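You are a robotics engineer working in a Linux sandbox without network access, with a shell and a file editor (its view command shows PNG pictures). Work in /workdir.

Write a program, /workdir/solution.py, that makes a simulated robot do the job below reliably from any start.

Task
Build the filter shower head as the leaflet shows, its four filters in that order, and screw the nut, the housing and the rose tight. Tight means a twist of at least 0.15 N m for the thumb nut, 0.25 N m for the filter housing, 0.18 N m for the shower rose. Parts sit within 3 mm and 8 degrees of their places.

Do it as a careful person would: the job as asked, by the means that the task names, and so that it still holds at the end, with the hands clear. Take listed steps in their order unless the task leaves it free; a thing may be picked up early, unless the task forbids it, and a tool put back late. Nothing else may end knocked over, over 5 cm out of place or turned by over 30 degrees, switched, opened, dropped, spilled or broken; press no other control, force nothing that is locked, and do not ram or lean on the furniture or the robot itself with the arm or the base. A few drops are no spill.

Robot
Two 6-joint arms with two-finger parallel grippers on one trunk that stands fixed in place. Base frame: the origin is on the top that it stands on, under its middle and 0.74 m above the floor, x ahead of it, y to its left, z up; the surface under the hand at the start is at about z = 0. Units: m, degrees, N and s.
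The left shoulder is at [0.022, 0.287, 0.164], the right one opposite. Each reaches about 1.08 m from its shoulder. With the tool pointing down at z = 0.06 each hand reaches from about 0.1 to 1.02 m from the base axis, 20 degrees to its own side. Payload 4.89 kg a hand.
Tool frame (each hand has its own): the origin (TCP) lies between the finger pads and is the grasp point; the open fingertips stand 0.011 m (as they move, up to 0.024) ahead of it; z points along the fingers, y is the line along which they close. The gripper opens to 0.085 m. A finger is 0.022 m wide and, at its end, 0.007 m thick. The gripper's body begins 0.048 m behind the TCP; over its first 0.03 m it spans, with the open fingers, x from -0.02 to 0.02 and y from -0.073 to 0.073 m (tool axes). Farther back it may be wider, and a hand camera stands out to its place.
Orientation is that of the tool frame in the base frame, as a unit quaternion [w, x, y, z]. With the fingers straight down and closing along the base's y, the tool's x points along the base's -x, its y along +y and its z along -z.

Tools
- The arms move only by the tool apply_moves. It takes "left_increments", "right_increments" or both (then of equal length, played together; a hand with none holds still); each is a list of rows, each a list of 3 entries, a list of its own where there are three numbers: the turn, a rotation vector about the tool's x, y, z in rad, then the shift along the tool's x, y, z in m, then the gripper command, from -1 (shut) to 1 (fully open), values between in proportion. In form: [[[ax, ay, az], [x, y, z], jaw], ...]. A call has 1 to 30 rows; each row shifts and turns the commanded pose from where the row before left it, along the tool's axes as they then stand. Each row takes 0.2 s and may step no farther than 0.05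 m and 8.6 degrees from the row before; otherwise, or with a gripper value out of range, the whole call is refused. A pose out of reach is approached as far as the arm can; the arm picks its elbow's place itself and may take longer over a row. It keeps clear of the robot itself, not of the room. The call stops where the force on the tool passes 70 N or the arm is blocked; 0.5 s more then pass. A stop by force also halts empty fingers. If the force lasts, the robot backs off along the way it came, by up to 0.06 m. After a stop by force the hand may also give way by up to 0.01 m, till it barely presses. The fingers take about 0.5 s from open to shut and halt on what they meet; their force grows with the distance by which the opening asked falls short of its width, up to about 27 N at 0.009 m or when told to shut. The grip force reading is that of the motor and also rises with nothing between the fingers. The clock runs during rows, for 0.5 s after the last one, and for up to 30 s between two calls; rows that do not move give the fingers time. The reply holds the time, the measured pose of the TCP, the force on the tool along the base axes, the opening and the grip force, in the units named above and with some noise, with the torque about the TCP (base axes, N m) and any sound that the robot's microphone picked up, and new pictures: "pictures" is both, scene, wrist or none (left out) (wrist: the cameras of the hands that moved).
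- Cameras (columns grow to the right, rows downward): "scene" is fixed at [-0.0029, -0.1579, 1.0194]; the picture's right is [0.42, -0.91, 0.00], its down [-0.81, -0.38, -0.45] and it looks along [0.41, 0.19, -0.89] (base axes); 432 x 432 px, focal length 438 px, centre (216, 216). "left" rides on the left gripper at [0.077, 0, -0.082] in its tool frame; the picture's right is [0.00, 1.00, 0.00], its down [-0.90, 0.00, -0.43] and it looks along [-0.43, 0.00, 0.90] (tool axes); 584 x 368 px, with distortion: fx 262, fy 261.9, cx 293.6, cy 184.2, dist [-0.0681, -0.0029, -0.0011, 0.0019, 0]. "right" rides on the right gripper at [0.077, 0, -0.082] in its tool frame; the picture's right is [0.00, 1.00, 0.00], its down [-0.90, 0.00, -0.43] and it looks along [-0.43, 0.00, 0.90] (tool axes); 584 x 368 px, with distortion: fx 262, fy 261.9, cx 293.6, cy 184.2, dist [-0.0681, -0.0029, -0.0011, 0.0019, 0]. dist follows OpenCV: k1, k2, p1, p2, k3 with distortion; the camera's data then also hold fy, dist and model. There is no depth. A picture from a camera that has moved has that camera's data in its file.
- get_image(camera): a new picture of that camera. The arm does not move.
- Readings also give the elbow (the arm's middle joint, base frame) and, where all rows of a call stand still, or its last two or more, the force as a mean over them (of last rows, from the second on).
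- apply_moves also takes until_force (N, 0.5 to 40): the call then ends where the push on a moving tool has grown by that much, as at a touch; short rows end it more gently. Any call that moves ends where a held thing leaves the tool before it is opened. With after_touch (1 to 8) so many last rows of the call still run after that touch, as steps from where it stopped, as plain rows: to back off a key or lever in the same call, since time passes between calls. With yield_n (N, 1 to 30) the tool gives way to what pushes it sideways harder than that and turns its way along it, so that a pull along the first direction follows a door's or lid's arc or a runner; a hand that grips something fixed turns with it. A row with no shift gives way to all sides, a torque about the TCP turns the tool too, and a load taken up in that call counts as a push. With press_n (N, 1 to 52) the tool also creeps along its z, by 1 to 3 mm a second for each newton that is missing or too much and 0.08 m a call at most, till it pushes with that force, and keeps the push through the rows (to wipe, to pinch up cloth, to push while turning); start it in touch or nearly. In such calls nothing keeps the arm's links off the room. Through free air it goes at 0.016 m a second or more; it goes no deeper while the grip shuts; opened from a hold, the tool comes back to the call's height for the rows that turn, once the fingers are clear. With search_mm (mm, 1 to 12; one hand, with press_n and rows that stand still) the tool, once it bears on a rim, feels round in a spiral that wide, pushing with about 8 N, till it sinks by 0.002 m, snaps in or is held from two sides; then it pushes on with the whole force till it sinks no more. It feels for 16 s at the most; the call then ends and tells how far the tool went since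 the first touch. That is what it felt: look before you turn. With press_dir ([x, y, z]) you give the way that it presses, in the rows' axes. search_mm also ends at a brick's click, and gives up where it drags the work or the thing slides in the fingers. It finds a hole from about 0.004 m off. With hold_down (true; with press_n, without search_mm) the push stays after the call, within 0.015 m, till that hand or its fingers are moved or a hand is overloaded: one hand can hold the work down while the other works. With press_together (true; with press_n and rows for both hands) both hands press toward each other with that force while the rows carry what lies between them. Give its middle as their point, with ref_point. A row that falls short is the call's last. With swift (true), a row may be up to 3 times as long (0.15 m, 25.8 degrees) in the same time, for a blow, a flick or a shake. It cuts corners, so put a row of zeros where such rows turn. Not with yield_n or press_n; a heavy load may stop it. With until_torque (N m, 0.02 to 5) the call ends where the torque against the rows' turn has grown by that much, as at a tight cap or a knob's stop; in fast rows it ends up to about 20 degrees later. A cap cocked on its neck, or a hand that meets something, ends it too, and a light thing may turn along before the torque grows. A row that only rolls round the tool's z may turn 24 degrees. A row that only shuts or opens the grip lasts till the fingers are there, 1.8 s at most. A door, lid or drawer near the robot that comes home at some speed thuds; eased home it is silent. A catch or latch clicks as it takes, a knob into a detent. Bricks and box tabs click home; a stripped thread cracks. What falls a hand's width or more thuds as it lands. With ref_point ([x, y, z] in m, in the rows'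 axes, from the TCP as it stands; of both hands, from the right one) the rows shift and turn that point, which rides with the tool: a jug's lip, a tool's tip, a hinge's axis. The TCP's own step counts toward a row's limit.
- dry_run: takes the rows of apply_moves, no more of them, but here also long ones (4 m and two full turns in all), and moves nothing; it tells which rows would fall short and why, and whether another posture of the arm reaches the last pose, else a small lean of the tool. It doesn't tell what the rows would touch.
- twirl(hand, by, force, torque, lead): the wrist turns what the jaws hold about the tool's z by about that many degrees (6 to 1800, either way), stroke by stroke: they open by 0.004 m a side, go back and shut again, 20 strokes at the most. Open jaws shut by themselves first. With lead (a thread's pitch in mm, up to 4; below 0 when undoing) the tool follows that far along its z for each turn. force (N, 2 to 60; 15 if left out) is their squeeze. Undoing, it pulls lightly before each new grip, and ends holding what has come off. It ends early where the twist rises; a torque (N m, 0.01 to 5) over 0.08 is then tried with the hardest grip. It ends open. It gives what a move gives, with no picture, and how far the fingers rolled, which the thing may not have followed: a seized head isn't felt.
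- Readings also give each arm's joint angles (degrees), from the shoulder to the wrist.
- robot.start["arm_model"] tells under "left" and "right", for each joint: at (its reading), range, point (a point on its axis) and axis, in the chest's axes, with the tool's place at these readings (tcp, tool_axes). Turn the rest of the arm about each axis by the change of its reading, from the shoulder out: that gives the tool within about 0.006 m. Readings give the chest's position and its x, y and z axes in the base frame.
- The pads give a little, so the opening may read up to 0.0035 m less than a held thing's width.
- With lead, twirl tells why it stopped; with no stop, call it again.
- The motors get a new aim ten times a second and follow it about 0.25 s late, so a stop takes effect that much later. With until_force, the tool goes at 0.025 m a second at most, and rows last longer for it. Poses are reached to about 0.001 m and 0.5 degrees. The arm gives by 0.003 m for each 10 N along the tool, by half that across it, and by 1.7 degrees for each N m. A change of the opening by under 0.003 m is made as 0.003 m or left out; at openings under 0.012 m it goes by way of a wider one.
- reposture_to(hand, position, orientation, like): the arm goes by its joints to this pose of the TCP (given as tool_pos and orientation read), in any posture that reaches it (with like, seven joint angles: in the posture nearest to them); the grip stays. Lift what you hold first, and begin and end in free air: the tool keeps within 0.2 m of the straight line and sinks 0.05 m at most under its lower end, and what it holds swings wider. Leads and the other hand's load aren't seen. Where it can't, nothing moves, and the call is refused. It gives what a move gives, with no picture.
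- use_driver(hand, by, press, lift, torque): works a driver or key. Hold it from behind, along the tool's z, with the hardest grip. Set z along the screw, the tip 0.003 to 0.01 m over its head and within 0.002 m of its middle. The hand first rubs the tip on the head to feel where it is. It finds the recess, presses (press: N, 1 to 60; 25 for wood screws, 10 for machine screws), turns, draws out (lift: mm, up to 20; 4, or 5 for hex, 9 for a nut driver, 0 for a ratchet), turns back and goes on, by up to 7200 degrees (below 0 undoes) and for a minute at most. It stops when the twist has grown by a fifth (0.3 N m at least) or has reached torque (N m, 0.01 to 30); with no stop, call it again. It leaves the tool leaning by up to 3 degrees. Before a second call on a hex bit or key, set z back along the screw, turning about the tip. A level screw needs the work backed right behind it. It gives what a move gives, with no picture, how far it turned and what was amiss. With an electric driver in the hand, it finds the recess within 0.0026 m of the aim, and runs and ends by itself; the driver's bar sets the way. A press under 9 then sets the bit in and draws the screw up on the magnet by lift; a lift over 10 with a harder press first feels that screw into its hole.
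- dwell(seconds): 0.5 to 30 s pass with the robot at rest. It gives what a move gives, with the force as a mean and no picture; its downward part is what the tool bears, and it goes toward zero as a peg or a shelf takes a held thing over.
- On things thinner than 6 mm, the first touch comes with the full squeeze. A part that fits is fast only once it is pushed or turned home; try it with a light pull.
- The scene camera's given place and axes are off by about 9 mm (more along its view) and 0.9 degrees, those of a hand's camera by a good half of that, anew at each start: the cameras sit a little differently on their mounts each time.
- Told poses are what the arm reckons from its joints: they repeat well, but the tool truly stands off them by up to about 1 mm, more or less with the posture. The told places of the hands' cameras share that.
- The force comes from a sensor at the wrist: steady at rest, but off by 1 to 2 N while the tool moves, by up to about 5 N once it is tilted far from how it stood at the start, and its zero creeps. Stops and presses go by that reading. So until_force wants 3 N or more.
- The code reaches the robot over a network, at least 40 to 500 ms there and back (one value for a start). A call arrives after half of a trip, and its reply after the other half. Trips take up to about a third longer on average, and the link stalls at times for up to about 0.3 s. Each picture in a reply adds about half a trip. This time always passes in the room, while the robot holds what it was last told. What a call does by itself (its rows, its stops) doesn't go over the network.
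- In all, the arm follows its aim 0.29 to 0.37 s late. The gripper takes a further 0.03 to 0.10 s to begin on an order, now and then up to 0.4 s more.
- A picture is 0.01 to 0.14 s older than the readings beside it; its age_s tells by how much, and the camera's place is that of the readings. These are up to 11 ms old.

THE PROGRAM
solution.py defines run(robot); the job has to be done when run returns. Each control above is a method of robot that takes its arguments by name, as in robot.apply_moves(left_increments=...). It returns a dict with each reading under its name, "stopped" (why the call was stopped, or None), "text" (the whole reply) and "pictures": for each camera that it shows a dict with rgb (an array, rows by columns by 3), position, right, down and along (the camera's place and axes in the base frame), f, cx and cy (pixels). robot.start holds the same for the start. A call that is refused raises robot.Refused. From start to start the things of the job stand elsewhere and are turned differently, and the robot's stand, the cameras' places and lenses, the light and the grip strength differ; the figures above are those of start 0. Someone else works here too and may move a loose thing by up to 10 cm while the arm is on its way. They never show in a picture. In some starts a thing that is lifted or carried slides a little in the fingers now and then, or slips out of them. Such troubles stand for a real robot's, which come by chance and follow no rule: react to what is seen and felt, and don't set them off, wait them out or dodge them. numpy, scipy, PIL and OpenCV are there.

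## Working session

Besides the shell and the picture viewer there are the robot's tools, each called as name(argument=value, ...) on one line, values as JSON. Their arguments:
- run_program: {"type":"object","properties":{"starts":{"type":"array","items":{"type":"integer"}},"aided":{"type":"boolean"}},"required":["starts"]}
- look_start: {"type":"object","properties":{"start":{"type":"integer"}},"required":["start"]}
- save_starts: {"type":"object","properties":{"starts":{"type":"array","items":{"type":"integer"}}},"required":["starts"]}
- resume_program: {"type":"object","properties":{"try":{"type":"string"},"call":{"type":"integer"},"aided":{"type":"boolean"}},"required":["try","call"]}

Start 0 reads:
time: 0.0
left_tool_pos: [0.5426, 0.1436, 0.3718]
left_orientation: [0.0, -0.001, 1.0, 0.0]
left_force: [0.0, 0.0, 0.0]
left_moment: [0.0, 0.0, 0.0]
left_opening: 0.0852
left_gripper_force: 0.1
left_joint angles: [15.9, 6.6, 0.0, 79.4, 85.9, 90.0, 16.0]
left_elbow: [0.105, 0.4001, 0.5859]
right_tool_pos: [0.4916, -0.2699, 0.3418]
right_orientation: [0.0, 0.0, 1.0, 0.0]
right_force: [0.0, 0.0, 0.0]
right_moment: [0.0, 0.0, 0.0]
right_opening: 0.0852
right_gripper_force: 0.1
right_joint angles: [2.1, -7.4, 0.0, 97.7, 90.2, 90.0, 2.2]
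right_elbow: [0.005, -0.415, 0.585]
chest position: [-0.0002, -0.0002, 0.1638]
chest axes: [[1.0, 0.0, 0.0], [0.0, 1.0, 0.0], [0.0, 0.0, 1.0]]
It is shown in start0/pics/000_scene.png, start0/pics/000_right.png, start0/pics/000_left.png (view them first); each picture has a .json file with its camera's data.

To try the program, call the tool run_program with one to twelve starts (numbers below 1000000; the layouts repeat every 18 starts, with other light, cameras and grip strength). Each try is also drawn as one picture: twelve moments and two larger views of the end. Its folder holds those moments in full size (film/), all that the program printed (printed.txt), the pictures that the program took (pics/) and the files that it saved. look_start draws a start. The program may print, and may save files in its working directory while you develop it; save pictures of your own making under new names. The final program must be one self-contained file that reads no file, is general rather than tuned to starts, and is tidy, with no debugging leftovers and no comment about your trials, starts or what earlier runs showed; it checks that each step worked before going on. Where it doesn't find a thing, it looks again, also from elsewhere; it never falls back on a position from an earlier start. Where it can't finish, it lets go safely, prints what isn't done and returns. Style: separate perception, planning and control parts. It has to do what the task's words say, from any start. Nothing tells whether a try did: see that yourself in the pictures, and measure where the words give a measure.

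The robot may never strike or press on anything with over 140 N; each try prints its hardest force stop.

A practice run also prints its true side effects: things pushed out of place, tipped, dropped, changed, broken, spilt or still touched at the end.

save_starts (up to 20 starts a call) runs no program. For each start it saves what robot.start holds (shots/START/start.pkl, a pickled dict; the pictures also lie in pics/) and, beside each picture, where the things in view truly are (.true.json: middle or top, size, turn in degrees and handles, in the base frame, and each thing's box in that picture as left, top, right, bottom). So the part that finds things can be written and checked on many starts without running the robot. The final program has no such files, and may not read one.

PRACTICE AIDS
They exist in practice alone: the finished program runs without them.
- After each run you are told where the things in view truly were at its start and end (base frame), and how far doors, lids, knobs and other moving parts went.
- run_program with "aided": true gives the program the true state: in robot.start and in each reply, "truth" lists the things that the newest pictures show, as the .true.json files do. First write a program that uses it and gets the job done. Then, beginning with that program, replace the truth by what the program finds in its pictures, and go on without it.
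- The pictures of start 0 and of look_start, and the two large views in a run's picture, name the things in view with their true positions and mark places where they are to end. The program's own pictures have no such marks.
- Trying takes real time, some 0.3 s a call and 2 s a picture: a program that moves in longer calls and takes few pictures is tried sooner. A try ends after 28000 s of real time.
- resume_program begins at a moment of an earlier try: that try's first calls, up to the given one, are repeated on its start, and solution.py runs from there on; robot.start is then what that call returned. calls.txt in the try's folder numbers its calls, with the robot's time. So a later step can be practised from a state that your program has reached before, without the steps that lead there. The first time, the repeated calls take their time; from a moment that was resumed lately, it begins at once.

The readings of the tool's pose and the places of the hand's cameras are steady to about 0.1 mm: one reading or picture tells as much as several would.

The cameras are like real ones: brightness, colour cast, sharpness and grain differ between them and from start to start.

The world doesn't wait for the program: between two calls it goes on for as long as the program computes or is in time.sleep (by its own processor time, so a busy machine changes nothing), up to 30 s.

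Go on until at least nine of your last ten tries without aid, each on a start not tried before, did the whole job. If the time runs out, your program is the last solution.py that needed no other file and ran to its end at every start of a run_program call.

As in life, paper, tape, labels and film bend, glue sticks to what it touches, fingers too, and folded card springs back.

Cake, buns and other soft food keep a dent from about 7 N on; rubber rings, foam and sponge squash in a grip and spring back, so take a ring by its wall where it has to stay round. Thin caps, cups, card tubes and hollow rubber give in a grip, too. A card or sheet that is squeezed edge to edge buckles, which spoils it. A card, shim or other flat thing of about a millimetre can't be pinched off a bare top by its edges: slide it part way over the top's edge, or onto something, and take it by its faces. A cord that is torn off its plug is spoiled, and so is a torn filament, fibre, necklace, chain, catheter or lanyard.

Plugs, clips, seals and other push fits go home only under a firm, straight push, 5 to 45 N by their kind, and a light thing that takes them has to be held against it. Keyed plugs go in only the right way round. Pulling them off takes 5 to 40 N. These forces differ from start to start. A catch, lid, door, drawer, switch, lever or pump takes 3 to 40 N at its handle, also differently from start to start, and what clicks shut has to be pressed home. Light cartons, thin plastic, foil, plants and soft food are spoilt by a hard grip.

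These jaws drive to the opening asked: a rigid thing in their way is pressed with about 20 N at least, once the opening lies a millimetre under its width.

```bash
cd /workdir; ls -laR . | head -50; for f in start0/pics/*.json; do echo $f; cat $f; echo; done; nproc; free -g; python3 -c "import cv2, scipy, numpy, sys; print(cv2.__version__, scipy.__version__, numpy.__version__, sys.version)"; pip list 2>/dev/null
```

```text
.:
total 16
drwxr-xr-x  4 agent agent 4096 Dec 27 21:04 .
drwxr-xr-x 22 root  root  4096 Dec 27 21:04 ..
drwxr-xr-x  2 agent agent 4096 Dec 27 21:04 pics
drwxr-xr-x  3 agent agent 4096 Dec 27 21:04 start0

./pics:
total 8
drwxr-xr-x 2 agent agent 4096 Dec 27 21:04 .
drwxr-xr-x 4 agent agent 4096 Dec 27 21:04 ..

./start0:
total 12
drwxr-xr-x 3 agent agent 4096 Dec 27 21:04 .
drwxr-xr-x 4 agent agent 4096 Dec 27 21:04 ..
drwxr-xr-x 2 agent agent 4096 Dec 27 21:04 pics

./start0/pics:
total 904
drwxr-xr-x 2 agent agent   4096 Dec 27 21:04 .
drwxr-xr-x 3 agent agent   4096 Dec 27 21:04 ..
-rw-r--r-- 1 agent agent    272 Jan  1  1970 000_left.json
-rw-r--r-- 1 agent agent 336243 Jan  1  1970 000_left.png
-rw-r--r-- 1 agent agent    273 Jan  1  1970 000_right.json
-rw-r--r-- 1 agent agent 267084 Jan  1  1970 000_right.png
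-rw-r--r-- 1 agent agent    200 Jan  1  1970 000_scene.json
-rw-r--r-- 1 agent agent 292276 Jan  1  1970 000_scene.png
start0/pics/000_left.json
{"position": [0.4657, 0.1437, 0.4533], "right": [0.0, 1.0, 0.0015], "down": [0.9028, -0.0007, 0.4302], "along": [0.4302, 0.0012, -0.9028], "f": 262.0, "cx": 293.6, "cy": 184.2, "fy": 261.9, "dist": [-0.0681, -0.0029, -0.0011, 0.0019, 0], "model": "radial", "age_s": 0.032}
start0/pics/000_right.json
{"position": [0.415, -0.2706, 0.4238], "right": [0.003, 1.0, 0.0022], "down": [0.9027, -0.0036, 0.4302], "along": [0.4302, 0.0007, -0.9027], "f": 262.0, "cx": 293.6, "cy": 184.2, "fy": 261.9, "dist": [-0.0681, -0.0029, -0.0011, 0.0019, 0], "model": "radial", "age_s": 0.04}
start0/pics/000_scene.json
{"position": [-0.0029, -0.1579, 1.0194], "right": [0.4218, -0.9067, 0.0], "down": [-0.8111, -0.3773, -0.4469], "along": [0.4052, 0.1885, -0.8946], "f": 438.3, "cx": 216.0, "cy": 216.0, "age_s": 0.085}
2
               total        used        free      shared  buff/cache   available
Mem:               3           0           3           0           0           3
Swap:              0           0           0
4.12.0 1.16.1 2.3.5 3.13.15 (main, Aug  5 2026, 12:25:43) [GCC 15.3.0]
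```

View /workdir/start0/pics/000_scene.png

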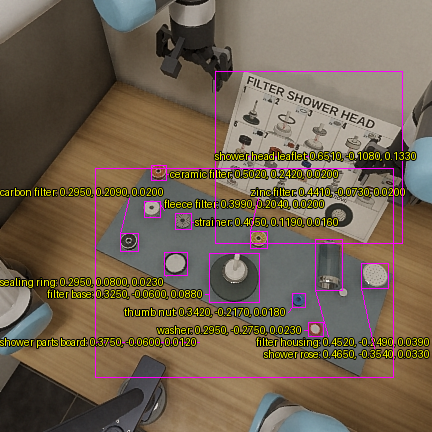

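View /workdir/start0/pics/000_right.png

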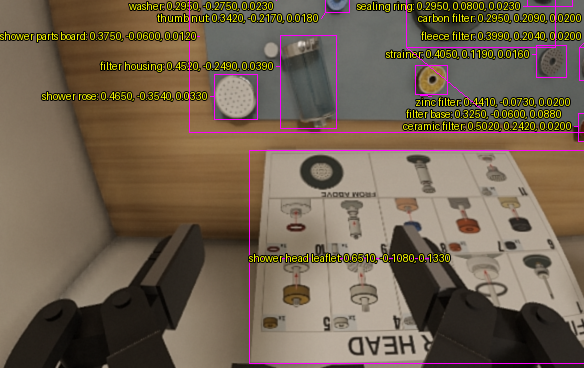

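View /workdir/start0/pics/000_left.png

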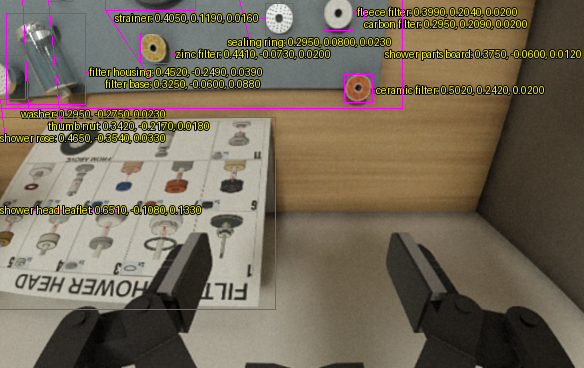

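save_starts(starts=[0,1,2,3,4,5,6,7,8,9,10,11,12,13,14,15,16,17])

```text
shots/0: start.pkl, pics/000_scene.true.json, pics/000_right.true.json, pics/000_left.true.json
shots/1: start.pkl, pics/000_scene.true.json, pics/000_right.true.json, pics/000_left.true.json
shots/2: start.pkl, pics/000_scene.true.json, pics/000_right.true.json, pics/000_left.true.json
shots/3: start.pkl, pics/000_scene.true.json, pics/000_right.true.json, pics/000_left.true.json
shots/4: start.pkl, pics/000_scene.true.json, pics/000_right.true.json, pics/000_left.true.json
shots/5: start.pkl, pics/000_scene.true.json, pics/000_right.true.json, pics/000_left.true.json
shots/6: start.pkl, pics/000_scene.true.json, pics/000_right.true.json, pics/000_left.true.json
shots/7: start.pkl, pics/000_scene.true.json, pics/000_right.true.json, pics/000_left.true.json
shots/8: start.pkl, pics/000_scene.true.json, pics/000_right.true.json, pics/000_left.true.json
shots/9: start.pkl, pics/000_scene.true.json, pics/000_right.true.json, pics/000_left.true.json
shots/10: start.pkl, pics/000_scene.true.json, pics/000_right.true.json, pics/000_left.true.json
shots/11: start.pkl, pics/000_scene.true.json, pics/000_right.true.json, pics/000_left.true.json
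shots/12: start.pkl, pics/000_scene.true.json, pics/000_right.true.json, pics/000_left.true.json
shots/13: start.pkl, pics/000_scene.true.json, pics/000_right.true.json, pics/000_left.true.json
shots/14: start.pkl, pics/000_scene.true.json, pics/000_right.true.json, pics/000_left.true.json
shots/15: start.pkl, pics/000_scene.true.json, pics/000_right.true.json, pics/000_left.true.json
shots/16: start.pkl, pics/000_scene.true.json, pics/000_right.true.json, pics/000_left.true.json
shots/17: start.pkl, pics/000_scene.true.json, pics/000_right.true.json, pics/000_left.true.json
```

```bash
cd /workdir; ls shots/0 shots/0/pics; cat shots/0/pics/000_scene.true.json; echo; python3 -c "
import pickle
d=pickle.load(open('shots/0/start.pkl','rb'))
for k,v in d.items():
    if k=='pictures':
        for c,p in v.items(): print(c,{kk:(vv if kk!='rgb' else vv.shape) for kk,vv in p.items()})
    else: print(k,repr(v))
"
```

```text
shots/0:
pics
start.pkl

shots/0/pics:
000_left.json
000_left.png
000_left.true.json
000_right.json
000_right.png
000_right.true.json
000_scene.json
000_scene.png
000_scene.true.json
{"time_s": 0.0, "things": [{"name": "sealing ring", "centre": [0.295, 0.08, 0.023], "size": [0.057, 0.057, 0.004], "yaw": -90.0, "tilt": 0, "foot_top_z": [0.021, 0.025], "box": [164, 252, 187, 275]}, {"name": "strainer", "centre": [0.405, 0.119, 0.016], "size": [0.04, 0.04, 0.008], "yaw": -13.0, "tilt": 0, "foot_top_z": [0.012, 0.02], "box": [175, 213, 191, 229]}, {"name": "fleece filter", "centre": [0.399, 0.204, 0.02], "size": [0.04, 0.04, 0.016], "yaw": 95.0, "tilt": 0, "foot_top_z": [0.012, 0.028], "box": [144, 201, 160, 217]}, {"name": "zinc filter", "centre": [0.441, -0.073, 0.02], "size": [0.04, 0.04, 0.016], "yaw": 170.0, "tilt": 0, "foot_top_z": [0.012, 0.028], "box":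 [250, 231, 267, 248]}, {"name": "carbon filter", "centre": [0.295, 0.209, 0.02], "size": [0.04, 0.04, 0.016], "yaw": 116.0, "tilt": 0, "foot_top_z": [0.012, 0.028], "box": [120, 233, 138, 251]}, {"name": "ceramic filter", "centre": [0.502, 0.242, 0.02], "size": [0.04, 0.04, 0.016], "yaw": 54.0, "tilt": 0, "foot_top_z": [0.012, 0.028], "box": [151, 165, 166, 180]}, {"name": "washer", "centre": [0.295, -0.275, 0.023], "size": [0.032, 0.032, 0.004], "yaw": -90.0, "tilt": 0, "foot_top_z": [0.021, 0.025], "box": [308, 322, 323, 336]}, {"name": "thumb nut", "centre": [0.342, -0.217, 0.018], "size": [0.028, 0.028, 0.011], "yaw": 5.0, "tilt": 0, "foot_top_z": [0.012, 0.023], "box": [292, 293, 305, 307]}, {"name": "filter housing", "centre": [0.452, -0.249, 0.039], "size": [0.054, 0.054, 0.115], "yaw": 21.0, "tilt": 90, "foot_top_z": [0.012, 0.066], "box": [315, 239, 342, 290]}, {"name": "shower rose", "centre": [0.465, -0.354, 0.033], "size": [0.058, 0.058, 0.042], "yaw": 40.0, "tilt": 0, "foot_top_z": [0.012, 0.054], "box": [361, 263, 388, 288]}, {"name": "shower head leaflet", "centre": [0.651, -0.108, 0.133], "size": [0.42, 0.193, 0.265], "yaw": -89.0, "tilt": 0, "foot_top_z": [0.0, 0.265], "box": [215, 71, 402, 243]}, {"name": "filter base", "centre": [0.325, -0.06, 0.088], "size": [0.116, 0.116, 0.152], "yaw": -90.0, "tilt": 0, "foot_top_z": [0.012, 0.164], "box": [209, 253, 259, 302]}, {"name": "shower parts board", "centre": [0.375, -0.06, 0.012], "size": [0.68, 0.26, 0.024], "yaw": -90.0, "tilt": 0, "foot_top_z": [0.0, 0.024], "box": [95, 168, 393, 377]}]}
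stopped None
text 'time: 0.0\nleft_tool_pos: [0.5426, 0.1436, 0.3718]\nleft_orientation: [0.0, -0.001, 1.0, 0.0]\nleft_force: [0.0, 0.0, 0.0]\nleft_moment: [0.0, 0.0, 0.0]\nleft_opening: 0.0852\nleft_gripper_force: 0.1\nleft_joint angles: [15.9, 6.6, 0.0, 79.4, 85.9, 90.0, 16.0]\nleft_elbow: [0.105, 0.4001, 0.5859]\nright_tool_pos: [0.4916, -0.2699, 0.3418]\nright_orientation: [0.0, 0.0, 1.0, 0.0]\nright_force: [0.0, 0.0, 0.0]\nright_moment: [0.0, 0.0, 0.0]\nright_opening: 0.0852\nright_gripper_force: 0.1\nright_joint angles: [2.1, -7.4, 0.0, 97.7, 90.2, 90.0, 2.2]\nright_elbow: [0.005, -0.415, 0.585]\nchest position: [-0.0002, -0.0002, 0.1638]\nchest axes: [[1.0, 0.0, 0.0], [0.0, 1.0, 0.0], [0.0, 0.0, 1.0]]'
time 0.0
left_tool_pos [0.5426, 0.1436, 0.3718]
left_orientation [0.0, -0.001, 1.0, 0.0]
left_force [0.0, 0.0, 0.0]
left_moment [0.0, 0.0, 0.0]
left_opening 0.0852
left_gripper_force 0.1
left_joint angles [15.9, 6.6, 0.0, 79.4, 85.9, 90.0, 16.0]
left_elbow [0.105, 0.4001, 0.5859]
right_tool_pos [0.4916, -0.2699, 0.3418]
right_orientation [0.0, 0.0, 1.0, 0.0]
right_force [0.0, 0.0, 0.0]
right_moment [0.0, 0.0, 0.0]
right_opening 0.0852
right_gripper_force 0.1
right_joint angles [2.1, -7.4, 0.0, 97.7, 90.2, 90.0, 2.2]
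right_elbow [0.005, -0.415, 0.585]
chest position [-0.0002, -0.0002, 0.1638]
chest axes [[1.0, 0.0, 0.0], [0.0, 1.0, 0.0], [0.0, 0.0, 1.0]]
scene {'position': array([-0.0029, -0.1579,  1.0194]), 'right': array([ 0.4218, -0.9067,  0.    ]), 'down': array([-0.8111, -0.3773, -0.4469]), 'along': array([ 0.4052,  0.1885, -0.8946]), 'f': 438.3, 'cx': 216.0, 'cy': 216.0, 'age_s': 0.085, 'rgb': (432, 432, 3)}
right {'position': array([ 0.415 , -0.2706,  0.4238]), 'right': array([0.003 , 1.    , 0.0022]), 'down': array([ 0.9027, -0.0036,  0.4302]), 'along': array([ 4.302e-01,  7.000e-04, -9.027e-01]), 'f': 262.0, 'cx': 293.6, 'cy': 184.2, 'fy': 261.9, 'dist': array([-0.0681, -0.0029, -0.0011,  0.0019,  0.    ]), 'model': 'radial', 'age_s': 0.04, 'rgb': (368, 584, 3)}
left {'position': array([0.4657, 0.1437, 0.4533]), 'right': array([0.    , 1.    , 0.0015]), 'down': array([ 9.028e-01, -7.000e-04,  4.302e-01]), 'along': array([ 0.4302,  0.0012, -0.9028]), 'f': 262.0, 'cx': 293.6, 'cy': 184.2, 'fy': 261.9, 'dist': array([-0.0681, -0.0029, -0.0011,  0.0019,  0.    ]), 'model': 'radial', 'age_s': 0.032, 'rgb': (368, 584, 3)}
arm_model {'left': {'at': [15.85, 6.58, 0.0, 79.37, 85.92, 89.97, 15.99], 'range': [[-170.0, 170.0], [-95.0, 112.0], [0.0, 0.0], [2.0, 164.0], [-66.0, 273.0], [-170.0, 170.0], [-175.0, 175.0]], 'point': [[0.06, 0.42, 0.0], [0.0223, 0.2872, 0.0], [0.0223, 0.2872, 0.0], [0.1049, 0.4, 0.4222], [0.4811, 0.2932, 0.4499], [0.4464, 0.171, 0.4499], [0.5425, 0.1436, 0.3499]], 'axis': [[0.0, 0.0, -1.0], [0.2732, 0.962, 0.0], [0.0, 0.0, 0.0], [0.2732, 0.962, 0.0], [-0.2732, -0.962, 0.0], [0.962, -0.2732, -0.0005], [0.0007, 0.0004, 1.0]], 'slides': [False, False, False, False, False, False, False], 'tcp': [0.5424, 0.1436, 0.2078], 'tool_axes': [[-1.0, -0.0024, 0.0007], [-0.0024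, 1.0, -0.0004], [-0.0007, -0.0004, -1.0]]}, 'right': {'at': [2.12, -7.44, 0.0, 97.65, 90.18, 89.98, 2.15], 'range': [[-170.0, 170.0], [-95.0, 112.0], [0.0, 0.0], [2.0, 164.0], [-66.0, 273.0], [-170.0, 170.0], [-175.0, 175.0]], 'point': [[0.06, -0.42, 0.0], [0.0549, -0.2821, 0.0], [0.0549, -0.2821, 0.0], [0.0047, -0.415, 0.4215], [0.3965, -0.4005, 0.42], [0.3918, -0.2736, 0.42], [0.4916, -0.2699, 0.32]], 'axis': [[0.0, 0.0, 1.0], [-0.037, 0.9993, 0.0], [0.0, 0.0, 0.0], [-0.037, 0.9993, 0.0], [0.037, -0.9993, 0.0], [-0.9993, -0.037, 0.0005], [-0.0005, 0.0003, -1.0]], 'slides': [False, False, False, False, False, False, False], 'tcp': [0.4916, -0.2699, 0.1779], 'tool_axes': [[-1.0, 0.0006, 0.0005], [0.0006, 1.0, 0.0003], [-0.0005, 0.0003, -1.0]]}}
```

```bash
cd /workdir; mkdir -p v; python3 -c "
import pickle,cv2,numpy as np
ims=[]
for s in range(18):
    d=pickle.load(open(f'shots/{s}/start.pkl','rb'))
    ims.append(d['pictures']['scene']['rgb'][:,:,::-1])
for k in range(2):
    cv2.imwrite(f'v/scenes{k}.png',np.vstack([np.hstack(ims[k*9+i*3:k*9+i*3+3]) for i in range(3)]))
cv2.imwrite('v/s0.png',cv2.resize(ims[0],None,fx=3,fy=3,interpolation=cv2.INTER_CUBIC))
"
```

```text
(no output)
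```

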